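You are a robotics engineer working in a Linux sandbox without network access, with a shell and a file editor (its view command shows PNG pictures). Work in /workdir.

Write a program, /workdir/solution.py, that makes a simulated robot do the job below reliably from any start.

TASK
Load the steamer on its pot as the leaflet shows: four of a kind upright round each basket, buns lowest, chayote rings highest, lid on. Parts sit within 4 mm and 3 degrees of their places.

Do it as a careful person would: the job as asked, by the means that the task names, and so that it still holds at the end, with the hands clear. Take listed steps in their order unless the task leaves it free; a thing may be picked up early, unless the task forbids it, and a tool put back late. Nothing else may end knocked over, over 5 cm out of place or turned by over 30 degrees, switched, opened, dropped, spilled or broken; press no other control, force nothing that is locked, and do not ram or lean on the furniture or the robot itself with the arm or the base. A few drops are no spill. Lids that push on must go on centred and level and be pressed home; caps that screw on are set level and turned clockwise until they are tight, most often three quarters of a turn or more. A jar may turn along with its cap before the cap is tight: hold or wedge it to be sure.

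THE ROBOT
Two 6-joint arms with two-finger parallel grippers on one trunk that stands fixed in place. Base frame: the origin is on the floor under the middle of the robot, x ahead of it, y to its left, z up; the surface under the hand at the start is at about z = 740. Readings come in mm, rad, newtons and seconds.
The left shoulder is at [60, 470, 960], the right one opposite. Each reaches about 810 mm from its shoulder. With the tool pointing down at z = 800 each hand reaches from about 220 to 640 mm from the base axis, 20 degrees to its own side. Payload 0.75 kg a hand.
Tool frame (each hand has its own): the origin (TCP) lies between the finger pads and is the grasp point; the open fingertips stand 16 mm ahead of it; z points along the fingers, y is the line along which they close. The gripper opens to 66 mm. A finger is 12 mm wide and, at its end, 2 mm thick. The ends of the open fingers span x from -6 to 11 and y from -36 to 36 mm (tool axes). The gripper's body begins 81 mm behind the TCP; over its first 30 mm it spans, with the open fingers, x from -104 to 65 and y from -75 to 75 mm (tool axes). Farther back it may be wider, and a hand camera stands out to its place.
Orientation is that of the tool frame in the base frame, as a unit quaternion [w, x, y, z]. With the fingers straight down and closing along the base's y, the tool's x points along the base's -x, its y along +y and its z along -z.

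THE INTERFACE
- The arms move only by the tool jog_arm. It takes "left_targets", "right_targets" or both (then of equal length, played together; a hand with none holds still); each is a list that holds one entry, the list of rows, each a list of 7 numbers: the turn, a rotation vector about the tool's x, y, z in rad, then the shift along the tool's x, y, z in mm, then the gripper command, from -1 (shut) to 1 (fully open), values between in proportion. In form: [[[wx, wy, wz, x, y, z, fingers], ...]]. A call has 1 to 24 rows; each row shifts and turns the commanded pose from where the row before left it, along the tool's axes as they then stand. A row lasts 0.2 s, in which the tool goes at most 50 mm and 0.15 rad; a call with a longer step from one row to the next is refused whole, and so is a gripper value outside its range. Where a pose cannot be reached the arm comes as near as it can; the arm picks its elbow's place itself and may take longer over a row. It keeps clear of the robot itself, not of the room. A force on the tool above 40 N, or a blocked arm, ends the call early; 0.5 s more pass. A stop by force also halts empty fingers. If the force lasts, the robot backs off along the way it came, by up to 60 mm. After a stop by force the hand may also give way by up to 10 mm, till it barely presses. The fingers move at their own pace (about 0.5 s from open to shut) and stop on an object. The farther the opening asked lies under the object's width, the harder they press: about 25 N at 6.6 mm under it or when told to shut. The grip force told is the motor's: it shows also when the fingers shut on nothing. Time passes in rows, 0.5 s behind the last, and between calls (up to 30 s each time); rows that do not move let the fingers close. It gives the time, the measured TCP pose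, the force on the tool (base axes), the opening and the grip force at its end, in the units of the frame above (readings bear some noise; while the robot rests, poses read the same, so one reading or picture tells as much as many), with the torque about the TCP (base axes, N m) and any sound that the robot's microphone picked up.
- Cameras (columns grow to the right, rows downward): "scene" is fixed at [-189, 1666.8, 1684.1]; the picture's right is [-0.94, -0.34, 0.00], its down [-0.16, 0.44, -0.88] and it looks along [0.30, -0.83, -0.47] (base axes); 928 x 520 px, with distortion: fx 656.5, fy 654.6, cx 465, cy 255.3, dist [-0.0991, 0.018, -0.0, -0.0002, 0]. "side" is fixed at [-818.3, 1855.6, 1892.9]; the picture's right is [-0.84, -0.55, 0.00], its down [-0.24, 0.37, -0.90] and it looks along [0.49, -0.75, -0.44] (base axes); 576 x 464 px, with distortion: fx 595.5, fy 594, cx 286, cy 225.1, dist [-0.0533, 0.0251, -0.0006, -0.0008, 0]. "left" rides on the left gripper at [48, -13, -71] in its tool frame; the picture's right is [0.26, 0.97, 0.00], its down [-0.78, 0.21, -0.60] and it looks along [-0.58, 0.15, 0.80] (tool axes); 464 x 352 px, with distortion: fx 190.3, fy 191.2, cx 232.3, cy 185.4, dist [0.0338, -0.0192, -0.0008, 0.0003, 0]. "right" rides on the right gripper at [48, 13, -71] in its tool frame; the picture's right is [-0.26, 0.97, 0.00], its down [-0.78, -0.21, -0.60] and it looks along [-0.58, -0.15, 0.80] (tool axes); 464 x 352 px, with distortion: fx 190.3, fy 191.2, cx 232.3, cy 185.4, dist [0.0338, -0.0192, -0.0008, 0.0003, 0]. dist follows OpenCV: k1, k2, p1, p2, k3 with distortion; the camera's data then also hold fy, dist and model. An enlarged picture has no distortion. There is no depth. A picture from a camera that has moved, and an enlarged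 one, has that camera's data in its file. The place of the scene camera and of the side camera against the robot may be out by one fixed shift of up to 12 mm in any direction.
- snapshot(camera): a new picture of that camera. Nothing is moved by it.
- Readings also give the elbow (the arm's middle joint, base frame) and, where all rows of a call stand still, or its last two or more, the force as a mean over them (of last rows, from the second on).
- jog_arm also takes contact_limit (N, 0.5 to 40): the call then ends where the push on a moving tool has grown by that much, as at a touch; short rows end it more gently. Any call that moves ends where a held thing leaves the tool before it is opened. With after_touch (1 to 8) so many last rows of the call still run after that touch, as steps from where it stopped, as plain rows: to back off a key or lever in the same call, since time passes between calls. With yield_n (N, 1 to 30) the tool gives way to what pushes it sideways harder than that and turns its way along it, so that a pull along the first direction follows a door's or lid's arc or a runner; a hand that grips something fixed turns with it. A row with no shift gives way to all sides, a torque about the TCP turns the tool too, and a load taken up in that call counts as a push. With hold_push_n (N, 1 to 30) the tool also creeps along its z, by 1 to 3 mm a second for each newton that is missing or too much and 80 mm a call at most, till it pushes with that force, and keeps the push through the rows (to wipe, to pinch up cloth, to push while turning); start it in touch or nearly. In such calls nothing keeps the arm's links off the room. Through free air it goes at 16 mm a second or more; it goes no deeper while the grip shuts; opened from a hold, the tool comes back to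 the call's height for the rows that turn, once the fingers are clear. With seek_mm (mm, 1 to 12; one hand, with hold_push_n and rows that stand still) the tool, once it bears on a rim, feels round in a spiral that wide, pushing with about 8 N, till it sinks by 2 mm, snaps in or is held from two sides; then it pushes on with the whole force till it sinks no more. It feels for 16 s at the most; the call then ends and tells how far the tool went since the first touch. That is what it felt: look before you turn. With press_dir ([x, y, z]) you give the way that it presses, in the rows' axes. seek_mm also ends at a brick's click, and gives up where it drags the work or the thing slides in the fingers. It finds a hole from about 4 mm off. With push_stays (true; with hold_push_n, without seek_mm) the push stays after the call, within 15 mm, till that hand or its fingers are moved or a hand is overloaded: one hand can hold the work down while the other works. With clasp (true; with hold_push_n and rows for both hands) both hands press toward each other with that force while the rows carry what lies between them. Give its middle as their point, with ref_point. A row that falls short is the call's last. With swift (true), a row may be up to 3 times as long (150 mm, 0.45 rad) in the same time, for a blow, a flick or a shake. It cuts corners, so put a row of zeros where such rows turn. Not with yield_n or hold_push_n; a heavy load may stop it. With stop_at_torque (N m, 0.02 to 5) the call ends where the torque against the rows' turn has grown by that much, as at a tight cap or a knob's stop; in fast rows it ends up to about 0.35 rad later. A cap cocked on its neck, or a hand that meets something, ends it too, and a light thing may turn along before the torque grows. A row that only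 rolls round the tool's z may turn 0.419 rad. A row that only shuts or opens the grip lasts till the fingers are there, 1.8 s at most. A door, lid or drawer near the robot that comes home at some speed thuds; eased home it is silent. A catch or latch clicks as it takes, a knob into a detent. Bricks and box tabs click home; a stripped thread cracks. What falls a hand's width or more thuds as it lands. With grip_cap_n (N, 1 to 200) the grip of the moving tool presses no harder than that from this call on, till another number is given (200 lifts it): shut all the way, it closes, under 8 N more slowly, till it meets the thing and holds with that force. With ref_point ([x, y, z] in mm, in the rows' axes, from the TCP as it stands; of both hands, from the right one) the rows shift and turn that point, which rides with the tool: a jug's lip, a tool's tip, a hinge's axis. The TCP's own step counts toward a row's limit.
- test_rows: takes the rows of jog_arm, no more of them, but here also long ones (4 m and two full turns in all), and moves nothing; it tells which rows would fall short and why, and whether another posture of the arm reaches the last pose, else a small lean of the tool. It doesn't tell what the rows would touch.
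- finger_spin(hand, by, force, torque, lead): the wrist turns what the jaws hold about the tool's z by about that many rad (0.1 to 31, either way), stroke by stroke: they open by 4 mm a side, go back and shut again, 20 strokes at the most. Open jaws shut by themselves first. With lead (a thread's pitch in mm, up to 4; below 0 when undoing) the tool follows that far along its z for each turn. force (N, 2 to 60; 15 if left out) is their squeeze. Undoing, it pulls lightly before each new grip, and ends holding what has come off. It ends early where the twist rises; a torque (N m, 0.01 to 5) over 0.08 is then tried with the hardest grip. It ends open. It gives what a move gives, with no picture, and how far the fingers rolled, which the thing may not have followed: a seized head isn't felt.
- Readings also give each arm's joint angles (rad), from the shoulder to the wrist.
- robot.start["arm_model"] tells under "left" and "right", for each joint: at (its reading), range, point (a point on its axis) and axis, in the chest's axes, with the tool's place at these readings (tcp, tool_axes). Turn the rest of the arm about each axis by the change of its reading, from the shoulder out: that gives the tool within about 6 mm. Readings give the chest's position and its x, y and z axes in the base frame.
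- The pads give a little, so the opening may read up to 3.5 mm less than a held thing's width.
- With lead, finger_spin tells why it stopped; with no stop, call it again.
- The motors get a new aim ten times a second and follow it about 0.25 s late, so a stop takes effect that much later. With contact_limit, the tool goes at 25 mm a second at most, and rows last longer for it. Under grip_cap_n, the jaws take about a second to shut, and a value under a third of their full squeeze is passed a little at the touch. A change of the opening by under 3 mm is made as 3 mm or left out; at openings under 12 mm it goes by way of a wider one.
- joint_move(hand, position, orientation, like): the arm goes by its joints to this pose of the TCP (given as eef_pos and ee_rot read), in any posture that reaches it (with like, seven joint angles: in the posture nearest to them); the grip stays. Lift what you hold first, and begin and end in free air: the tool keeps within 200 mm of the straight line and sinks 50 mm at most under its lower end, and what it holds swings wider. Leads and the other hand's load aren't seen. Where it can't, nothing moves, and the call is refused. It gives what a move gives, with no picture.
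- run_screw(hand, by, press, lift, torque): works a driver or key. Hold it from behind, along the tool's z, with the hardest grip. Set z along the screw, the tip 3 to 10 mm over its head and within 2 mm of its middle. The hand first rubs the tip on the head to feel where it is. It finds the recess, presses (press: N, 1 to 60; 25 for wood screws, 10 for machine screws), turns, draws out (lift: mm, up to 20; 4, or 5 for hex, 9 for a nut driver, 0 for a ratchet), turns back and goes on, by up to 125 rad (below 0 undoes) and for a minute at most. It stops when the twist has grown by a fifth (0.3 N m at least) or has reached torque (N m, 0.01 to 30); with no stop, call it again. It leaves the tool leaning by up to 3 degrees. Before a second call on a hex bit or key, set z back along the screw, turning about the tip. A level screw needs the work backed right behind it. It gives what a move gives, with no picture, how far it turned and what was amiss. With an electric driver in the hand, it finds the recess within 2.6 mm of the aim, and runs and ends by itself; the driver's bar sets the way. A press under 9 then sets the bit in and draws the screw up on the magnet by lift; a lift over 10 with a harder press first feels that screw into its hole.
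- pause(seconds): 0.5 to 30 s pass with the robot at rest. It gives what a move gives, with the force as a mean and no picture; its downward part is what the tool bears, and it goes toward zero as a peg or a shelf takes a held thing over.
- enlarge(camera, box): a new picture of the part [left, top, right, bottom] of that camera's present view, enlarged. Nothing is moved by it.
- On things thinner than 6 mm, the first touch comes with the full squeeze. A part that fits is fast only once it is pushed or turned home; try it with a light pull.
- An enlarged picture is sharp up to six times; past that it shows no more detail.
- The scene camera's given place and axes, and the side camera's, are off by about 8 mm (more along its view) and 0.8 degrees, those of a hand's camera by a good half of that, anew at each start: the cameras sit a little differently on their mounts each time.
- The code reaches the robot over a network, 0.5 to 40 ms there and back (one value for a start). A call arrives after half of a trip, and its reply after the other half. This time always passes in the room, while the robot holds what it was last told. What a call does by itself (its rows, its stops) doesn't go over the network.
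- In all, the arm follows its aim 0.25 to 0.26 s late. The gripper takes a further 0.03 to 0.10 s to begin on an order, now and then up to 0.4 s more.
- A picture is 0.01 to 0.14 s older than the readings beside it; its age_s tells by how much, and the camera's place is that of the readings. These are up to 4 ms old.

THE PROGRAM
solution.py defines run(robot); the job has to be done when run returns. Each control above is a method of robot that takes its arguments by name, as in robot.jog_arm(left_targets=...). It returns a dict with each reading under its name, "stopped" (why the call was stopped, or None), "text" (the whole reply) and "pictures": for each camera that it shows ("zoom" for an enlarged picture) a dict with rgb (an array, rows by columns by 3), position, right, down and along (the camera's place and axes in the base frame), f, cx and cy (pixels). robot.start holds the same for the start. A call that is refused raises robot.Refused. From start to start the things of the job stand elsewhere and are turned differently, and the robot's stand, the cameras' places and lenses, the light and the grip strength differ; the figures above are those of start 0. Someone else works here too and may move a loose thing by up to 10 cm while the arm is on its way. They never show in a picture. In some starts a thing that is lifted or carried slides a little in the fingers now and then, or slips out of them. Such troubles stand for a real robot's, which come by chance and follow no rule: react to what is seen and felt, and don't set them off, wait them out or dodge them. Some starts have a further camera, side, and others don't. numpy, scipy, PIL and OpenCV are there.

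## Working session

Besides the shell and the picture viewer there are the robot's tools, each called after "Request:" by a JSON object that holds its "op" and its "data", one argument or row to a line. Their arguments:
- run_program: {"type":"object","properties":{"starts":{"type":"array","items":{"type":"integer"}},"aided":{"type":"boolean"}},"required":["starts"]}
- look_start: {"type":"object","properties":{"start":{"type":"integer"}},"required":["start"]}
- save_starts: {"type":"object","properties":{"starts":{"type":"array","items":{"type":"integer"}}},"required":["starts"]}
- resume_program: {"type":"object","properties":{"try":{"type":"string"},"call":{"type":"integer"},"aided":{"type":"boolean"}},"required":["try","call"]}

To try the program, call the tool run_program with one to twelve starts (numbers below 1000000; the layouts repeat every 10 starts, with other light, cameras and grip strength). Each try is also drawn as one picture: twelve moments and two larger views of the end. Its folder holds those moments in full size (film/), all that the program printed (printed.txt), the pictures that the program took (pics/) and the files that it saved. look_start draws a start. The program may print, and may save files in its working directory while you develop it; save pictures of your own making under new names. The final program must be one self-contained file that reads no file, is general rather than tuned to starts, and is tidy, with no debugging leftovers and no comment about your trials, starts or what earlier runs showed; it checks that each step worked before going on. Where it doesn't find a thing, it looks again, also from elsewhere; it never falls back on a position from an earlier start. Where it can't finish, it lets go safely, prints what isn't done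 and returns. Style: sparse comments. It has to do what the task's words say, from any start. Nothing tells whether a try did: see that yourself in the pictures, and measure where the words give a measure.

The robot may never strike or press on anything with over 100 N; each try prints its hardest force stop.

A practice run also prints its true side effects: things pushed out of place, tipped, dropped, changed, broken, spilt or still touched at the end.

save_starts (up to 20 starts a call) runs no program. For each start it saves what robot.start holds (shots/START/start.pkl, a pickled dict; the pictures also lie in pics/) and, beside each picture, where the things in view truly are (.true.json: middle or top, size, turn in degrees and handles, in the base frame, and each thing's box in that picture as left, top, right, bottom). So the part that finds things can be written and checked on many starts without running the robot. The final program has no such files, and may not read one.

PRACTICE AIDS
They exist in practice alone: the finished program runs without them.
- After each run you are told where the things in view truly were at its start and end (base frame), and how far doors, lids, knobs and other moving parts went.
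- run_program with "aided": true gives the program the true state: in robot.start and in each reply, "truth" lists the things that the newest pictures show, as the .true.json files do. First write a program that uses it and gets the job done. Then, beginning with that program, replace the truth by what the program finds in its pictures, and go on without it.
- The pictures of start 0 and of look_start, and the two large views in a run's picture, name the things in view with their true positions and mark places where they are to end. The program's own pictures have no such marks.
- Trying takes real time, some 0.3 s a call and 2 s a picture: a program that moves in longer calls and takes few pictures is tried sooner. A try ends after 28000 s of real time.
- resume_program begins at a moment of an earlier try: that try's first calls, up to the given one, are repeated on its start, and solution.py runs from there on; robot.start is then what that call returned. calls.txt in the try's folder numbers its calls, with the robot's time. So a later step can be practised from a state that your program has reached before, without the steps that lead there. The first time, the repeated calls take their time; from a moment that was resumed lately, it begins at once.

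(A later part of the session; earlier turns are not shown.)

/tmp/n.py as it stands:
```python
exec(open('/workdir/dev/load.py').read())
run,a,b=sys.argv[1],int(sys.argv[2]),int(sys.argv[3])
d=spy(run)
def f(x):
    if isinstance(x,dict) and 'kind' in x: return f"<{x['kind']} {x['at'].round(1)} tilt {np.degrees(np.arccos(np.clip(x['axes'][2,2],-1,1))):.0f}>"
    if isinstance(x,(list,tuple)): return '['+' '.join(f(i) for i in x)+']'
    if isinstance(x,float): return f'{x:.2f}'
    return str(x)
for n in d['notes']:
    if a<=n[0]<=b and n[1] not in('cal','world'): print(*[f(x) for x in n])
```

Request:
{"op": "run_program", "data": {
  "starts": [177,178,180,181,182,184,185,186,187,188,189,193],
  "aided": true
}}

```text
start 177: the program ran to its end; ended at 1368 s after 748 calls; force stops 0; side effects: none; picture: runs/030_start177/film.png
truly, at the start (base frame, mm): small steamer pot middle [389.0, 103.0, 775.0], turned -6.0 degrees; small bamboo basket middle [351.0, 358.0, 778.0], turned -94.0 degrees; white bun middle [313.0, -24.0, 765.0], turned -179.0 degrees; white bun middle [586.0, -45.0, 765.0], turned -167.0 degrees; white bun middle [375.0, -388.0, 753.0], turned -63.0 degrees; white bun middle [254.0, -181.0, 755.0], turned -139.0 degrees; small bamboo basket middle [516.0, 346.0, 778.0], turned -69.0 degrees; yellow pork dumpling middle [367.0, -173.0, 766.0], turned 28.0 degrees; yellow pork dumpling middle [420.0, -81.0, 766.0], turned 126.0 degrees; yellow pork dumpling middle [633.0, -152.0, 755.0], turned 85.0 degrees; yellow pork dumpling middle [432.0, -326.0, 766.0], turned -92.0 degrees; small bamboo basket middle [363.0, 523.0, 778.0], turned -44.0 degrees; stuffed chayote ring middle [299.0, -108.0, 763.0], turned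 33.0 degrees; stuffed chayote ring middle [234.0, -344.0, 757.0], turned -94.0 degrees; stuffed chayote ring middle [462.0, -216.0, 763.0], turned -20.0 degrees; stuffed chayote ring middle [571.0, -328.0, 763.0], turned -31.0 degrees
truly, at the end (base frame, mm): small steamer pot middle [389.0, 103.0, 775.0], turned -6.0 degrees; small bamboo basket middle [389.0, 102.0, 830.0], turned -7.0 degrees; white bun middle [413.0, 74.0, 829.0], turned 127.0 degrees; white bun middle [360.0, 79.0, 829.0], turned -10.0 degrees; white bun middle [365.0, 130.0, 829.0], turned 125.0 degrees; small bamboo basket middle [389.0, 102.0, 878.0], turned 174.0 degrees; yellow pork dumpling middle [417.0, 126.0, 878.0], turned -148.0 degrees; yellow pork dumpling middle [413.0, 73.0, 878.0], turned 112.0 degrees; yellow pork dumpling middle [360.0, 79.0, 878.0], turned 24.0 degrees; yellow pork dumpling middle [366.0, 131.0, 878.0], turned 73.0 degrees; small bamboo basket middle [388.0, 101.0, 926.0], turned 174.0 degrees; stuffed chayote ring middle [418.0, 126.0, 923.0], turned 122.0 degrees; stuffed chayote ring middle [413.0, 73.0, 923.0], turned -9.0 degrees; stuffed chayote ring middle [360.0, 78.0, 923.0], turned -126.0 degrees; woven steamer lid middle [388.0, 103.0, 970.0], turned 174.0 degrees; blue board middle [440.0, 435.0, 745.0], turned -94.0 degrees
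T 341 a dumpling is not where it was
T 349 a dumpling has been moved
The steamer is loaded.

start 178: the program ran to its end; ended at 1542 s after 842 calls; force stops 0; side effects: none; picture: runs/030_start178/film.png
truly, at the start (base frame, mm): small steamer pot middle [474.0, 22.0, 775.0], turned -3.0 degrees; small bamboo basket middle [397.0, 238.0, 778.0], turned -96.0 degrees; white bun middle [494.0, -510.0, 755.0], turned 111.0 degrees; white bun middle [405.0, -328.0, 765.0], turned 174.0 degrees; white bun middle [339.0, -359.0, 765.0], turned -155.0 degrees; white bun middle [482.0, -395.0, 765.0], turned -47.0 degrees; small bamboo basket middle [562.0, 219.0, 778.0], turned -71.0 degrees; yellow pork dumpling middle [627.0, -246.0, 766.0], turned -131.0 degrees; yellow pork dumpling middle [562.0, -346.0, 766.0], turned -10.0 degrees; yellow pork dumpling middle [546.0, -529.0, 755.0], turned 176.0 degrees; yellow pork dumpling middle [305.0, -226.0, 756.0], turned -75.0 degrees; small bamboo basket middle [415.0, 403.0, 778.0], turned -46.0 degrees; stuffed chayote ring middle [614.0, -178.0, 763.0], turned -172.0 degrees; stuffed chayote ring middle [518.0, -232.0, 763.0], turned -179.0 degrees; stuffed chayote ring middle [308.0, -419.0, 759.0], turned -160.0 degrees; stuffed chayote ring middle [323.0, -503.0, 759.0], turned -162.0 degrees
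truly, at the end (base frame, mm): small steamer pot middle [474.0, 22.0, 775.0], turned -3.0 degrees; small bamboo basket middle [473.0, 22.0, 830.0], turned 176.0 degrees; white bun middle [448.0, 50.0, 829.0], turned -15.0 degrees; white bun middle [498.0, -7.0, 829.0], turned 159.0 degrees; white bun middle [501.0, 47.0, 829.0], turned -55.0 degrees; white bun middle [445.0, -3.0, 829.0], turned 59.0 degrees; small bamboo basket middle [473.0, 22.0, 878.0], turned 177.0 degrees; yellow pork dumpling middle [444.0, -2.0, 878.0], turned 166.0 degrees; yellow pork dumpling middle [498.0, -5.0, 878.0], turned 156.0 degrees; yellow pork dumpling middle [502.0, 47.0, 878.0], turned 35.0 degrees; yellow pork dumpling middle [448.0, 48.0, 878.0], turned 73.0 degrees; small bamboo basket middle [473.0, 21.0, 926.0], turned -3.0 degrees; stuffed chayote ring middle [497.0, -5.0, 923.0], turned 130.0 degrees; stuffed chayote ring middle [449.0, 49.0, 923.0], turned -43.0 degrees; stuffed chayote ring middle [502.0, 46.0, 923.0], turned -72.0 degrees; stuffed chayote ring middle [445.0, -3.0, 923.0], turned -169.0 degrees
T 316 a dumpling is not where it was
T 615 the left arm finds no free way
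T 621 the left arm finds no free way
T 625 the left arm finds no free way
T 629 the left arm finds no free way
T 701 the left arm finds no free way
T 705 the left arm finds no free way
T 709 the left arm finds no free way
T 713 the left arm finds no free way
The steamer is loaded.

start 180: the program ran to its end; ended at 1465 s after 791 calls; force stops 0; side effects: none; picture: runs/030_start180/film.png
truly, at the start (base frame, mm): small steamer pot middle [466.0, 77.0, 775.0], turned -11.0 degrees; small bamboo basket middle [334.0, 336.0, 778.0], turned -91.0 degrees; white bun middle [497.0, -170.0, 765.0], turned -8.0 degrees; white bun middle [281.0, -222.0, 765.0], turned 173.0 degrees; white bun middle [612.0, -219.0, 755.0], turned 43.0 degrees; white bun middle [439.0, -378.0, 765.0], turned 111.0 degrees; small bamboo basket middle [500.0, 333.0, 778.0], turned -66.0 degrees; yellow pork dumpling middle [570.0, -282.0, 766.0], turned 102.0 degrees; yellow pork dumpling middle [488.0, -292.0, 766.0], turned 87.0 degrees; yellow pork dumpling middle [351.0, -378.0, 766.0], turned 96.0 degrees; yellow pork dumpling middle [536.0, -364.0, 766.0], turned -62.0 degrees; small bamboo basket middle [336.0, 502.0, 778.0], turned -41.0 degrees; stuffed chayote ring middle [464.0, -73.0, 763.0], turned 30.0 degrees; stuffed chayote ring middle [284.0, -98.0, 763.0], turned -69.0 degrees; stuffed chayote ring middle [343.0, -181.0, 763.0], turned -39.0 degrees; stuffed chayote ring middle [278.0, -407.0, 758.0], turned 35.0 degrees
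truly, at the end (base frame, mm): small steamer pot middle [466.0, 77.0, 775.0], turned -11.0 degrees; small bamboo basket middle [465.0, 77.0, 830.0], turned -12.0 degrees; white bun middle [486.0, 47.0, 829.0], turned 124.0 degrees; white bun middle [434.0, 57.0, 829.0], turned 71.0 degrees; white bun middle [445.0, 108.0, 829.0], turned 119.0 degrees; white bun middle [495.0, 98.0, 829.0], turned -100.0 degrees; small bamboo basket middle [464.0, 76.0, 878.0], turned 168.0 degrees; yellow pork dumpling middle [445.0, 108.0, 878.0], turned 56.0 degrees; yellow pork dumpling middle [485.0, 47.0, 878.0], turned -140.0 degrees; yellow pork dumpling middle [496.0, 98.0, 878.0], turned -47.0 degrees; yellow pork dumpling middle [433.0, 56.0, 878.0], turned -27.0 degrees; small bamboo basket middle [465.0, 78.0, 926.0], turned -12.0 degrees; stuffed chayote ring middle [434.0, 57.0, 923.0], turned 136.0 degrees; stuffed chayote ring middle [497.0, 98.0, 923.0], turned 80.0 degrees; stuffed chayote ring middle [486.0, 47.0, 923.0], turned 103.0 degrees; stuffed chayote ring middle [444.0, 108.0, 923.0], turned 169.0 degrees
T 152 a dumpling was taken for something else
T 210 a dumpling was taken for something else
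T 264 a dumpling was taken for something else
The steamer is loaded.

start 181: the program ran to its end; ended at 1432 s after 816 calls; force stops 0; side effects: none; picture: runs/030_start181/film.png
truly, at the start (base frame, mm): small steamer pot middle [481.0, 23.0, 775.0], turned -91.0 degrees; small bamboo basket middle [341.0, 272.0, 778.0], turned -95.0 degrees; white bun middle [286.0, -293.0, 765.0], turned 163.0 degrees; white bun middle [329.0, -111.0, 765.0], turned -103.0 degrees; white bun middle [367.0, -305.0, 765.0], turned -165.0 degrees; white bun middle [374.0, -429.0, 765.0], turned 20.0 degrees; small bamboo basket middle [506.0, 259.0, 778.0], turned -70.0 degrees; yellow pork dumpling middle [580.0, -348.0, 766.0], turned 34.0 degrees; yellow pork dumpling middle [447.0, -401.0, 766.0], turned 78.0 degrees; yellow pork dumpling middle [566.0, -262.0, 766.0], turned -92.0 degrees; yellow pork dumpling middle [512.0, -226.0, 766.0], turned -78.0 degrees; small bamboo basket middle [354.0, 438.0, 778.0], turned -45.0 degrees; stuffed chayote ring middle [417.0, -163.0, 763.0], turned -110.0 degrees; stuffed chayote ring middle [342.0, -367.0, 763.0], turned 104.0 degrees; stuffed chayote ring middle [260.0, -379.0, 759.0], turned 135.0 degrees; stuffed chayote ring middle [558.0, -148.0, 763.0], turned 55.0 degrees
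truly, at the end (base frame, mm): small steamer pot middle [481.0, 23.0, 775.0], turned -91.0 degrees; small bamboo basket middle [481.0, 23.0, 830.0], turned 90.0 degrees; white bun middle [506.0, -4.0, 829.0], turned -73.0 degrees; white bun middle [455.0, 50.0, 829.0], turned 21.0 degrees; white bun middle [454.0, -2.0, 829.0], turned -79.0 degrees; white bun middle [506.0, 49.0, 829.0], turned -144.0 degrees; small bamboo basket middle [481.0, 22.0, 878.0], turned 90.0 degrees; yellow pork dumpling middle [456.0, 49.0, 878.0], turned -100.0 degrees; yellow pork dumpling middle [506.0, 47.0, 878.0], turned -130.0 degrees; yellow pork dumpling middle [455.0, -3.0, 878.0], turned -51.0 degrees; yellow pork dumpling middle [506.0, -5.0, 878.0], turned 92.0 degrees; small bamboo basket middle [480.0, 22.0, 926.0], turned 90.0 degrees; stuffed chayote ring middle [454.0, 48.0, 923.0], turned 32.0 degrees; stuffed chayote ring middle [507.0, 49.0, 923.0], turned -55.0 degrees; stuffed chayote ring middle [454.0, -3.0, 923.0], turned -11.0 degrees; stuffed chayote ring middle [505.0, -3.0, 923.0], turned -28.0 degrees
T 270 a bun is not where it was
The steamer is loaded.

start 182: the program ran to its end; ended at 1452 s after 789 calls; force stops 0; side effects: none; picture: runs/030_start182/film.png
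truly, at the start (base frame, mm): small steamer pot middle [508.0, 93.0, 775.0], turned -107.0 degrees; small bamboo basket middle [380.0, 347.0, 778.0], turned -93.0 degrees; white bun middle [430.0, -93.0, 765.0], turned -92.0 degrees; white bun middle [331.0, -317.0, 765.0], turned 137.0 degrees; white bun middle [627.0, -210.0, 765.0], turned 148.0 degrees; white bun middle [365.0, -392.0, 759.0], turned -112.0 degrees; small bamboo basket middle [546.0, 339.0, 778.0], turned -68.0 degrees; yellow pork dumpling middle [335.0, -255.0, 766.0], turned 37.0 degrees; yellow pork dumpling middle [457.0, -365.0, 766.0], turned 83.0 degrees; yellow pork dumpling middle [431.0, -218.0, 766.0], turned 102.0 degrees; yellow pork dumpling middle [541.0, -198.0, 766.0], turned 34.0 degrees; small bamboo basket middle [347.0, 514.0, 778.0], turned 86.0 degrees; stuffed chayote ring middle [652.0, -288.0, 758.0], turned -57.0 degrees; stuffed chayote ring middle [324.0, -189.0, 763.0], turned 45.0 degrees; stuffed chayote ring middle [551.0, -336.0, 763.0], turned 97.0 degrees; stuffed chayote ring middle [483.0, -91.0, 763.0], turned 79.0 degrees
truly, at the end (base frame, mm): small steamer pot middle [508.0, 93.0, 775.0], turned -107.0 degrees; small bamboo basket middle [508.0, 94.0, 830.0], turned 73.0 degrees; white bun middle [524.0, 61.0, 829.0], turned -118.0 degrees; white bun middle [540.0, 112.0, 829.0], turned 10.0 degrees; white bun middle [490.0, 126.0, 829.0], turned 6.0 degrees; white bun middle [476.0, 77.0, 829.0], turned 173.0 degrees; small bamboo basket middle [509.0, 94.0, 878.0], turned -107.0 degrees; yellow pork dumpling middle [475.0, 77.0, 878.0], turned 124.0 degrees; yellow pork dumpling middle [490.0, 126.0, 878.0], turned 21.0 degrees; yellow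 pork dumpling middle [526.0, 62.0, 878.0], turned -131.0 degrees; yellow pork dumpling middle [540.0, 112.0, 878.0], turned -129.0 degrees; small bamboo basket middle [508.0, 95.0, 926.0], turned -107.0 degrees; stuffed chayote ring middle [491.0, 126.0, 923.0], turned -131.0 degrees; stuffed chayote ring middle [475.0, 76.0, 923.0], turned 134.0 degrees; stuffed chayote ring middle [540.0, 111.0, 923.0], turned -70.0 degrees; stuffed chayote ring middle [525.0, 62.0, 923.0], turned -164.0 degrees
T 251 a bun is not where it was
The steamer is loaded.

start 184: the program ran to its end; ended at 1348 s after 734 calls; force stops 0; side effects: none; picture: runs/030_start184/film.png
truly, at the start (base frame, mm): small steamer pot middle [481.0, 135.0, 775.0], turned 76.0 degrees; small bamboo basket middle [351.0, 384.0, 778.0], turned -92.0 degrees; white bun middle [292.0, -116.0, 765.0], turned 166.0 degrees; white bun middle [281.0, -46.0, 765.0], turned -158.0 degrees; white bun middle [323.0, -175.0, 765.0], turned 37.0 degrees; white bun middle [630.0, -95.0, 753.0], turned 115.0 degrees; small bamboo basket middle [517.0, 379.0, 778.0], turned -67.0 degrees; yellow pork dumpling middle [447.0, -21.0, 766.0], turned 92.0 degrees; yellow pork dumpling middle [284.0, -252.0, 766.0], turned 152.0 degrees; yellow pork dumpling middle [497.0, -375.0, 755.0], turned -174.0 degrees; yellow pork dumpling middle [523.0, -165.0, 766.0], turned 77.0 degrees; small bamboo basket middle [356.0, 550.0, 778.0], turned -42.0 degrees; stuffed chayote ring middle [420.0, -105.0, 763.0], turned 104.0 degrees; stuffed chayote ring middle [355.0, -291.0, 763.0], turned -93.0 degrees; stuffed chayote ring middle [610.0, -216.0, 753.0], turned 74.0 degrees; stuffed chayote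 ring middle [425.0, -176.0, 763.0], turned 172.0 degrees
truly, at the end (base frame, mm): small steamer pot middle [481.0, 135.0, 775.0], turned 76.0 degrees; small bamboo basket middle [480.0, 134.0, 830.0], turned 76.0 degrees; white bun middle [460.0, 167.0, 829.0], turned -2.0 degrees; white bun middle [449.0, 115.0, 829.0], turned -149.0 degrees; white bun middle [512.0, 154.0, 829.0], turned -23.0 degrees; white bun middle [500.0, 103.0, 829.0], turned -15.0 degrees; small bamboo basket middle [480.0, 133.0, 878.0], turned -104.0 degrees; yellow pork dumpling middle [449.0, 115.0, 878.0], turned -16.0 degrees; yellow pork dumpling middle [500.0, 103.0, 878.0], turned -43.0 degrees; yellow pork dumpling middle [461.0, 165.0, 878.0], turned 45.0 degrees; yellow pork dumpling middle [512.0, 154.0, 878.0], turned -126.0 degrees; small bamboo basket middle [479.0, 133.0, 926.0], turned -104.0 degrees; stuffed chayote ring middle [499.0, 103.0, 923.0], turned 112.0 degrees; stuffed chayote ring middle [461.0, 167.0, 923.0], turned -108.0 degrees; stuffed chayote ring middle [448.0, 115.0, 923.0], turned -134.0 degrees; stuffed chayote ring middle [512.0, 154.0, 923.0], turned 77.0 degrees
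T 158 a bun is not where it was
T 305 the left arm was stopped in row 7 (left hand): the held thing left the tool; the commanded
A basket has slipped out of the left hand.
T 673 the right arm was stopped in row 7 (right hand): the held thing left the tool; the command
A chayote has slipped out of the right hand.
The steamer is loaded.

start 185: the program ran to its end; ended at 1447 s after 788 calls; force stops 0; side effects: none; picture: runs/030_start185/film.png
truly, at the start (base frame, mm): small steamer pot middle [493.0, 39.0, 775.0], turned -173.0 degrees; small bamboo basket middle [398.0, 280.0, 778.0], turned -91.0 degrees; white bun middle [507.0, -159.0, 765.0], turned -1.0 degrees; white bun middle [326.0, -461.0, 755.0], turned -33.0 degrees; white bun middle [623.0, -200.0, 765.0], turned 142.0 degrees; white bun middle [457.0, -429.0, 765.0], turned -151.0 degrees; small bamboo basket middle [564.0, 276.0, 778.0], turned -66.0 degrees; yellow pork dumpling middle [345.0, -343.0, 766.0], turned -171.0 degrees; yellow pork dumpling middle [466.0, -371.0, 766.0], turned 128.0 degrees; yellow pork dumpling middle [332.0, -76.0, 755.0], turned -9.0 degrees; yellow pork dumpling middle [324.0, -280.0, 766.0], turned -169.0 degrees; small bamboo basket middle [402.0, 446.0, 778.0], turned -41.0 degrees; stuffed chayote ring middle [675.0, -264.0, 757.0], turned 91.0 degrees; stuffed chayote ring middle [345.0, -163.0, 763.0], turned 108.0 degrees; stuffed chayote ring middle [617.0, -424.0, 763.0], turned 95.0 degrees; stuffed chayote ring middle [585.0, -307.0, 763.0], turned -19.0 degrees
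truly, at the end (base frame, mm): small steamer pot middle [493.0, 39.0, 775.0], turned -173.0 degrees; small bamboo basket middle [492.0, 37.0, 830.0], turned -173.0 degrees; white bun middle [516.0, 66.0, 829.0], turned -113.0 degrees; white bun middle [464.0, 60.0, 829.0], turned -76.0 degrees; white bun middle [523.0, 16.0, 829.0], turned 60.0 degrees; white bun middle [470.0, 9.0, 829.0], turned -22.0 degrees; small bamboo basket middle [492.0, 38.0, 878.0], turned 7.0 degrees; yellow pork dumpling middle [470.0, 11.0, 878.0], turned -78.0 degrees; yellow pork dumpling middle [463.0, 61.0, 878.0], turned 89.0 degrees; yellow pork dumpling middle [514.0, 67.0, 878.0], turned -35.0 degrees; yellow pork dumpling middle [521.0, 15.0, 878.0], turned 14.0 degrees; small bamboo basket middle [492.0, 38.0, 926.0], turned 8.0 degrees; stuffed chayote ring middle [516.0, 67.0, 923.0], turned 167.0 degrees; stuffed chayote ring middle [463.0, 61.0, 923.0], turned 21.0 degrees; stuffed chayote ring middle [470.0, 9.0, 923.0], turned -140.0 degrees; stuffed chayote ring middle [522.0, 16.0, 923.0], turned 115.0 degrees
The steamer is loaded.

start 186: the program ran to its end; ended at 1276 s after 728 calls; force stops 0; side effects: none; picture: runs/030_start186/film.png
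truly, at the start (base frame, mm): small steamer pot middle [542.0, -19.0, 775.0], turned -90.0 degrees; small bamboo basket middle [387.0, 203.0, 778.0], turned -88.0 degrees; white bun middle [650.0, -438.0, 765.0], turned 86.0 degrees; white bun middle [370.0, -254.0, 765.0], turned 1.0 degrees; white bun middle [488.0, -381.0, 765.0], turned -137.0 degrees; white bun middle [543.0, -474.0, 765.0], turned 61.0 degrees; small bamboo basket middle [553.0, 208.0, 778.0], turned -63.0 degrees; yellow pork dumpling middle [332.0, -142.0, 755.0], turned 6.0 degrees; yellow pork dumpling middle [551.0, -390.0, 766.0], turned -19.0 degrees; yellow pork dumpling middle [434.0, -219.0, 766.0], turned 30.0 degrees; yellow pork dumpling middle [615.0, -529.0, 755.0], turned -5.0 degrees; small bamboo basket middle [352.0, 378.0, 778.0], turned 88.0 degrees; stuffed chayote ring middle [627.0, -356.0, 763.0], turned 58.0 degrees; stuffed chayote ring middle [337.0, -469.0, 763.0], turned 26.0 degrees; stuffed chayote ring middle [520.0, -181.0, 763.0], turned 75.0 degrees; stuffed chayote ring middle [629.0, -214.0, 763.0], turned -159.0 degrees
truly, at the end (base frame, mm): small steamer pot middle [506.0, -37.0, 775.0], turned -93.0 degrees; small bamboo basket middle [505.0, -37.0, 830.0], turned 88.0 degrees; white bun middle [479.0, -62.0, 829.0], turned -73.0 degrees; white bun middle [531.0, -64.0, 829.0], turned -14.0 degrees; white bun middle [480.0, -10.0, 829.0], turned -78.0 degrees; white bun middle [532.0, -9.0, 829.0], turned -120.0 degrees; small bamboo basket middle [504.0, -37.0, 878.0], turned -92.0 degrees; yellow pork dumpling middle [477.0, -63.0, 878.0], turned 57.0 degrees; yellow pork dumpling middle [530.0, -65.0, 878.0], turned 106.0 degrees; yellow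 pork dumpling middle [531.0, -12.0, 878.0], turned -84.0 degrees; yellow pork dumpling middle [480.0, -9.0, 878.0], turned 109.0 degrees; small bamboo basket middle [506.0, -38.0, 926.0], turned -95.0 degrees; stuffed chayote ring middle [477.0, -9.0, 923.0], turned -125.0 degrees; stuffed chayote ring middle [477.0, -60.0, 923.0], turned -34.0 degrees; stuffed chayote ring middle [528.0, -7.0, 923.0], turned -98.0 degrees; woven steamer lid middle [506.0, -36.0, 970.0], turned 88.0 degrees
T 396 the fingers missed a dumpling
T 401 a dumpling has been moved
T 692 the lid does not sit right
The steamer is loaded.

start 187: the program ran to its end; ended at 1409 s after 759 calls; force stops 0; side effects: none; picture: runs/030_start187/film.png
truly, at the start (base frame, mm): small steamer pot middle [389.0, 103.0, 775.0], turned -6.0 degrees; small bamboo basket middle [351.0, 358.0, 778.0], turned -94.0 degrees; white bun middle [313.0, -24.0, 765.0], turned -179.0 degrees; white bun middle [586.0, -45.0, 765.0], turned -167.0 degrees; white bun middle [375.0, -389.0, 753.0], turned -63.0 degrees; white bun middle [254.0, -181.0, 755.0], turned -139.0 degrees; small bamboo basket middle [516.0, 345.0, 778.0], turned -69.0 degrees; yellow pork dumpling middle [367.0, -173.0, 766.0], turned 28.0 degrees; yellow pork dumpling middle [420.0, -81.0, 766.0], turned 126.0 degrees; yellow pork dumpling middle [633.0, -153.0, 755.0], turned 85.0 degrees; yellow pork dumpling middle [432.0, -326.0, 766.0], turned -92.0 degrees; small bamboo basket middle [363.0, 523.0, 778.0], turned -44.0 degrees; stuffed chayote ring middle [299.0, -108.0, 763.0], turned 33.0 degrees; stuffed chayote ring middle [234.0, -344.0, 757.0], turned -94.0 degrees; stuffed chayote ring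 middle [462.0, -216.0, 763.0], turned -20.0 degrees; stuffed chayote ring middle [571.0, -328.0, 763.0], turned -31.0 degrees
truly, at the end (base frame, mm): small steamer pot middle [389.0, 103.0, 775.0], turned -6.0 degrees; small bamboo basket middle [388.0, 103.0, 830.0], turned -6.0 degrees; white bun middle [414.0, 72.0, 829.0], turned 130.0 degrees; white bun middle [361.0, 80.0, 829.0], turned 17.0 degrees; white bun middle [365.0, 132.0, 829.0], turned -85.0 degrees; white bun middle [416.0, 126.0, 829.0], turned -59.0 degrees; small bamboo basket middle [388.0, 103.0, 878.0], turned 174.0 degrees; yellow pork dumpling middle [365.0, 132.0, 878.0], turned -46.0 degrees; yellow pork dumpling middle [412.0, 75.0, 878.0], turned 111.0 degrees; yellow pork dumpling middle [360.0, 79.0, 878.0], turned -38.0 degrees; yellow pork dumpling middle [418.0, 126.0, 878.0], turned -13.0 degrees; small bamboo basket middle [389.0, 103.0, 926.0], turned 174.0 degrees; stuffed chayote ring middle [413.0, 75.0, 923.0], turned 52.0 degrees; stuffed chayote ring middle [361.0, 80.0, 923.0], turned -50.0 degrees; stuffed chayote ring middle [366.0, 131.0, 923.0], turned 145.0 degrees; stuffed chayote ring middle [418.0, 128.0, 923.0], turned -66.0 degrees
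T 364 a dumpling is not where it was
T 673 the left arm finds no free way
T 677 the left arm finds no free way
T 682 the left arm finds no free way
T 686 the left arm finds no free way
The steamer is loaded.

start 188: the program ran to its end; ended at 1543 s after 858 calls; force stops 0; side effects: none; picture: runs/030_start188/film.png
truly, at the start (base frame, mm): small steamer pot middle [474.0, 22.0, 775.0], turned -3.0 degrees; small bamboo basket middle [397.0, 238.0, 778.0], turned -96.0 degrees; white bun middle [494.0, -510.0, 755.0], turned 111.0 degrees; white bun middle [405.0, -328.0, 765.0], turned 174.0 degrees; white bun middle [339.0, -359.0, 765.0], turned -155.0 degrees; white bun middle [482.0, -395.0, 765.0], turned -47.0 degrees; small bamboo basket middle [562.0, 219.0, 778.0], turned -71.0 degrees; yellow pork dumpling middle [627.0, -246.0, 766.0], turned -131.0 degrees; yellow pork dumpling middle [562.0, -346.0, 766.0], turned -10.0 degrees; yellow pork dumpling middle [546.0, -529.0, 755.0], turned 176.0 degrees; yellow pork dumpling middle [305.0, -226.0, 756.0], turned -75.0 degrees; small bamboo basket middle [415.0, 403.0, 778.0], turned -46.0 degrees; stuffed chayote ring middle [614.0, -178.0, 763.0], turned -172.0 degrees; stuffed chayote ring middle [518.0, -232.0, 763.0], turned -179.0 degrees; stuffed chayote ring middle [308.0, -419.0, 759.0], turned -160.0 degrees; stuffed chayote ring middle [323.0, -503.0, 759.0], turned -162.0 degrees
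truly, at the end (base frame, mm): small steamer pot middle [474.0, 22.0, 775.0], turned -3.0 degrees; small bamboo basket middle [474.0, 21.0, 830.0], turned 177.0 degrees; white bun middle [450.0, 50.0, 829.0], turned 91.0 degrees; white bun middle [499.0, -7.0, 829.0], turned 166.0 degrees; white bun middle [502.0, 46.0, 829.0], turned -55.0 degrees; white bun middle [447.0, -4.0, 829.0], turned 14.0 degrees; small bamboo basket middle [473.0, 22.0, 878.0], turned 177.0 degrees; yellow pork dumpling middle [449.0, 50.0, 878.0], turned -18.0 degrees; yellow pork dumpling middle [500.0, 45.0, 878.0], turned -95.0 degrees; yellow pork dumpling middle [447.0, -3.0, 878.0], turned -88.0 degrees; yellow pork dumpling middle [496.0, -5.0, 878.0], turned -118.0 degrees; small bamboo basket middle [474.0, 22.0, 926.0], turned -3.0 degrees; stuffed chayote ring middle [498.0, -5.0, 923.0], turned 84.0 degrees; stuffed chayote ring middle [448.0, 49.0, 923.0], turned 36.0 degrees; stuffed chayote ring middle [501.0, 46.0, 923.0], turned 23.0 degrees; stuffed chayote ring middle [446.0, -2.0, 923.0], turned -162.0 degrees
T 194 a bun is not where it was
T 201 a bun has been moved
T 257 the right arm was stopped in row 4 (right hand): the held thing left the tool; the command
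A bun has slipped out of the right hand.
T 347 a dumpling is not where it was
T 666 the left arm finds no free way
T 672 the left arm finds no free way
T 676 the left arm finds no free way
T 680 the left arm finds no free way
The steamer is loaded.

start 189: the program ran to its end; ended at 1154 s after 627 calls; force stops 0; side effects: none; picture: runs/030_start189/film.png
truly, at the start (base frame, mm): small steamer pot middle [481.0, -34.0, 775.0], turned 9.0 degrees; small bamboo basket middle [381.0, 214.0, 778.0], turned -93.0 degrees; white bun middle [292.0, -443.0, 759.0], turned 94.0 degrees; white bun middle [505.0, -493.0, 765.0], turned 9.0 degrees; white bun middle [402.0, -239.0, 765.0], turned 96.0 degrees; white bun middle [402.0, -483.0, 765.0], turned 174.0 degrees; small bamboo basket middle [547.0, 206.0, 778.0], turned -68.0 degrees; yellow pork dumpling middle [638.0, -251.0, 766.0], turned -70.0 degrees; yellow pork dumpling middle [668.0, -442.0, 755.0], turned -88.0 degrees; yellow pork dumpling middle [341.0, -503.0, 756.0], turned 160.0 degrees; yellow pork dumpling middle [489.0, -411.0, 766.0], turned -168.0 degrees; small bamboo basket middle [356.0, 455.0, 775.0], turned 3.0 degrees; stuffed chayote ring middle [652.0, -312.0, 759.0], turned 108.0 degrees; stuffed chayote ring middle [553.0, -261.0, 763.0], turned -93.0 degrees; stuffed chayote ring middle [419.0, -342.0, 763.0], turned -103.0 degrees; stuffed chayote ring middle [589.0, -495.0, 763.0], turned -177.0 degrees
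truly, at the end (base frame, mm): small steamer pot middle [481.0, -34.0, 775.0], turned 9.0 degrees; small bamboo basket middle [481.0, -34.0, 878.0], turned -171.0 degrees; white bun middle [510.0, -55.0, 829.0], turned -85.0 degrees; white bun middle [459.0, -64.0, 829.0], turned 62.0 degrees; white bun middle [450.0, -11.0, 829.0], turned -107.0 degrees; small bamboo basket middle [482.0, -33.0, 926.0], turned 9.0 degrees; yellow pork dumpling middle [502.0, -5.0, 878.0], turned 22.0 degrees; yellow pork dumpling middle [458.0, -65.0, 878.0], turned -134.0 degrees; yellow pork dumpling middle [511.0, -56.0, 878.0], turned 128.0 degrees; yellow pork dumpling middle [450.0, -11.0, 878.0], turned 122.0 degrees; small bamboo basket middle [481.0, -34.0, 830.0], turned -171.0 degrees; stuffed chayote ring middle [452.0, -11.0, 923.0], turned -141.0 degrees; stuffed chayote ring middle [502.0, -3.0, 923.0], turned 10.0 degrees; stuffed chayote ring middle [460.0, -61.0, 923.0], turned -50.0 degrees; stuffed chayote ring middle [511.0, -54.0, 923.0], turned -67.0 degrees; woven steamer lid middle [481.0, -33.0, 970.0], turned -81.0 degrees
T 108 a bun is not where it was
T 111 a bun has been moved
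T 170 a bun is not where it was
The steamer is loaded.

start 193: the program ran to its end; ended at 1410 s after 844 calls; force stops 0; side effects: none; picture: runs/030_start193/film.png
truly, at the start (base frame, mm): small steamer pot middle [554.0, 121.0, 775.0], turned -88.0 degrees; small bamboo basket middle [441.0, 363.0, 778.0], turned -93.0 degrees; white bun middle [430.0, -171.0, 765.0], turned 2.0 degrees; white bun middle [494.0, -362.0, 755.0], turned 121.0 degrees; white bun middle [381.0, -310.0, 765.0], turned -86.0 degrees; white bun middle [437.0, -60.0, 765.0], turned 100.0 degrees; small bamboo basket middle [607.0, 355.0, 778.0], turned -68.0 degrees; yellow pork dumpling middle [334.0, -154.0, 755.0], turned -93.0 degrees; yellow pork dumpling middle [675.0, -93.0, 766.0], turned 75.0 degrees; yellow pork dumpling middle [574.0, -257.0, 766.0], turned 137.0 degrees; yellow pork dumpling middle [397.0, -1.0, 756.0], turned -97.0 degrees; small bamboo basket middle [438.0, 597.0, 778.0], turned 177.0 degrees; stuffed chayote ring middle [511.0, -282.0, 763.0], turned -133.0 degrees; stuffed chayote ring middle [528.0, -182.0, 763.0], turned -102.0 degrees; stuffed chayote ring middle [686.0, -199.0, 763.0], turned 76.0 degrees; stuffed chayote ring middle [644.0, -301.0, 763.0], turned 155.0 degrees
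truly, at the end (base frame, mm): small steamer pot middle [554.0, 121.0, 775.0], turned -88.0 degrees; small bamboo basket middle [554.0, 121.0, 830.0], turned -88.0 degrees; white bun middle [580.0, 149.0, 829.0], turned 66.0 degrees; white bun middle [527.0, 146.0, 829.0], turned 122.0 degrees; white bun middle [528.0, 95.0, 829.0], turned -119.0 degrees; white bun middle [581.0, 96.0, 829.0], turned 117.0 degrees; small bamboo basket middle [554.0, 120.0, 878.0], turned -87.0 degrees; yellow pork dumpling middle [579.0, 148.0, 878.0], turned 145.0 degrees; yellow pork dumpling middle [529.0, 93.0, 878.0], turned 16.0 degrees; yellow pork dumpling middle [528.0, 145.0, 878.0], turned -57.0 degrees; yellow pork dumpling middle [581.0, 95.0, 878.0], turned -50.0 degrees; small bamboo basket middle [555.0, 119.0, 926.0], turned -88.0 degrees; stuffed chayote ring middle [531.0, 93.0, 923.0], turned 89.0 degrees; stuffed chayote ring middle [528.0, 145.0, 923.0], turned -16.0 degrees; stuffed chayote ring middle [582.0, 94.0, 923.0], turned 163.0 degrees; woven steamer lid middle [555.0, 120.0, 970.0], turned 2.0 degrees
T 225 a bun is not where it was
T 232 a bun is not where it was
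T 235 a bun has been moved
T 590 the left arm was stopped in row 7 (left hand): the held thing left the tool; the commanded
A chayote has slipped out of the left hand.
T 600 a chayote has been moved
T 620 the left arm was stopped in row 7 (left hand): the held thing left the tool; the commanded
A chayote has slipped out of the left hand.
T 809 the lid does not sit right
The steamer is loaded.
```

```bash
cd /workdir && ls && ls src dev && wc -l src/*.py && python3 /tmp/n.py 030_start178 590 730
```

```text
__pycache__
dev
mosaic.py
pics
rect.py
runs
shots
solution.py
src
start0
tab.py
v
dev:
acc.py
an1.py
an2.py
an3.py
an4.py
base0.py
build.sh
chaos.py
cook.py
ev.py
exp0.py
exp1.py
exp2.py
exp3.py
exp4.py
exp5.py
final.py
keys.py
kin0.py
kinds.pkl
load.py
nofood.py
probe.py
rel.py
rim0.py
served.pkl
served_cases.pkl
show.py
spy.py
stk.py
sub.py
truepose.py

src:
a_geo.py
b_view.py
c_a_ware.py
c_b_food.py
d_calib.py
e_arm.py
f_scene.py
g_ware.py
h_food.py
i_job.py
   235 src/a_geo.py
   233 src/b_view.py
   218 src/c_a_ware.py
   260 src/c_b_food.py
    86 src/d_calib.py
   333 src/e_arm.py
   347 src/f_scene.py
   315 src/g_ware.py
   314 src/h_food.py
   152 src/i_job.py
  2493 total
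591 slot left 3 [-0.14  0.03  0.48] [ 0.14 -0.03  0.32]
594 left <chayote [453.2  56.4 922.9] tilt 0> False [-0.13 -0.13 -0.24]
596 examine right <chayote [ 620.  -169.4  762.5] tilt 0> <chayote [ 620.2 -168.9  763.5] tilt 0>
597 aside right <chayote [ 620.2 -168.9  763.5] tilt 0> [ 402.61 -110.66  740.  ] 7.29 [-15. -15.   0.]
600 hover right <chayote [ 620.2 -168.9  763.5] tilt 0> <chayote [ 621.6 -169.7  763.8] tilt 0>
602 down [-0.04  0.58 -0.54]
603 shut chayote 32.40
606 hand <chayote [ 400.7 -109.4  803.6] tilt 1> <chayote [ 400.8 -109.8  802.4] tilt 1> [-0.16  0.31  1.2 ]
613 examine right <chayote [ 402.6 -109.8  753.1] tilt 0> <chayote [ 403.  -107.9  749.6] tilt 0>
614 direct left <chayote [ 403.  -107.9  749.6] tilt 0> 1 [False -0.61 5.00]
615 T 615 the left arm finds no free way
618 examine right <chayote [ 403.  -107.9  749.6] tilt 0> <chayote [ 403.4 -108.9  750.4] tilt 0>
619 direct left <chayote [ 403.4 -108.9  750.4] tilt 0> 1 [False -0.61 5.00]
621 T 621 the left arm finds no free way
623 examine right <chayote [ 403.4 -108.9  750.4] tilt 0> <chayote [ 403.  -108.8  750.6] tilt 0>
624 direct left <chayote [ 403.  -108.8  750.6] tilt 0> 1 [False -0.61 5.00]
625 T 625 the left arm finds no free way
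627 examine right <chayote [ 403.  -108.8  750.6] tilt 0> <chayote [ 403.4 -108.8  750.4] tilt 0>
628 direct left <chayote [ 403.4 -108.8  750.4] tilt 0> 1 [False -0.61 5.00]
629 T 629 the left arm finds no free way
631 examine right <chayote [ 403.4 -108.8  750.4] tilt 0> <chayote [ 403.2 -108.6  750.6] tilt 0>
632 aside right <chayote [ 403.2 -108.6  750.6] tilt 0> [370.61 -90.66 740.  ] 8.12 [0. 0. 0.]
635 hover right <chayote [ 403.2 -108.6  750.6] tilt 0> <chayote [ 402.1 -110.7  750.4] tilt 0>
638 down [-0.53 -0.29 -1.42]
639 shut chayote 31.90
642 hand <chayote [370.3 -90.3 803.3] tilt 2> <chayote [370.  -90.4 802.5] tilt 2> [-0.25  0.14  0.85]
650 examine right <chayote [370.5 -91.  753.1] tilt 0> <chayote [372.7 -91.1 749.3] tilt 0>
651 direct left <chayote [372.7 -91.1 749.3] tilt 0> 1 [False -0.52 5.00]
656 hover left <chayote [372.7 -91.1 749.3] tilt 0> <chayote [371.4 -93.6 749.9] tilt 0>
659 down [ 0.08  0.54 -1.02]
660 shut chayote 32.60
668 hand <chayote [502.6   4.6 971.8] tilt 2> <chayote [502.7   4.  972.8] tilt 2> [ 1.03  0.26 -0.6 ]
671 slot left 1 [0.74 0.43 1.22] [-0.74 -0.43 -0.42]
674 left <chayote [502.2   2.3 922.7] tilt 0> False [-0.61  0.38 -0.13]
676 examine right <chayote [ 320.6 -412.9  761.5] tilt 0> <chayote [ 318.7 -415.2  757.3] tilt 24>
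679 examine right <chayote [ 318.7 -415.2  757.3] tilt 24> <chayote [ 319.  -414.4  756.4] tilt 24>
680 aside right <chayote [ 319.  -414.4  756.4] tilt 24> [ 398.61 -110.66  740.  ] 7.36 [  5.   -20.     1.26]
682 hover right <chayote [ 319.  -414.4  756.4] tilt 24> <chayote [ 318.9 -413.7  756.7] tilt 24>
685 down [0.88 0.71 0.02]
686 shut chayote 32.20
691 hand <chayote [ 399.  -111.7  802.7] tilt 5> <chayote [ 399.7 -112.1  802.1] tilt 5> [0.51 0.37 0.84]
699 examine right <chayote [ 398.9 -110.3  753.1] tilt 0> <chayote [ 398.5 -106.5  748.1] tilt 0>
700 direct left <chayote [ 398.5 -106.5  748.1] tilt 0> 2 [False -0.52 0.00]
701 T 701 the left arm finds no free way
703 examine right <chayote [ 398.5 -106.5  748.1] tilt 0> <chayote [ 399.  -106.9  748.7] tilt 0>
704 direct left <chayote [ 399.  -106.9  748.7] tilt 0> 2 [False -0.52 0.00]
705 T 705 the left arm finds no free way
707 examine right <chayote [ 399.  -106.9  748.7] tilt 0> <chayote [ 398.2 -109.2  751.1] tilt 0>
708 direct left <chayote [ 398.2 -109.2  751.1] tilt 0> 2 [False -0.52 0.00]
709 T 709 the left arm finds no free way
711 examine right <chayote [ 398.2 -109.2  751.1] tilt 0> <chayote [ 399.3 -107.   748.8] tilt 0>
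712 direct left <chayote [ 399.3 -107.   748.8] tilt 0> 2 [False -0.52 0.00]
713 T 713 the left arm finds no free way
715 examine right <chayote [ 399.3 -107.   748.8] tilt 0> <chayote [ 398.  -109.6  751.3] tilt 0>
716 aside right <chayote [ 398.  -109.6  751.3] tilt 0> [366.61 -86.66 740.  ] 8.13 [0. 0. 0.]
718 hover right <chayote [ 398.  -109.6  751.3] tilt 0> <chayote [ 398.5 -110.7  751.1] tilt 0>
721 down [ 0.32 -0.32 -1.15]
722 shut chayote 33.30
729 hand <chayote [365.8 -86.9 803.2] tilt 2> <chayote [366.2 -87.2 802.1] tilt 2> [0.42 0.25 1.15]
```

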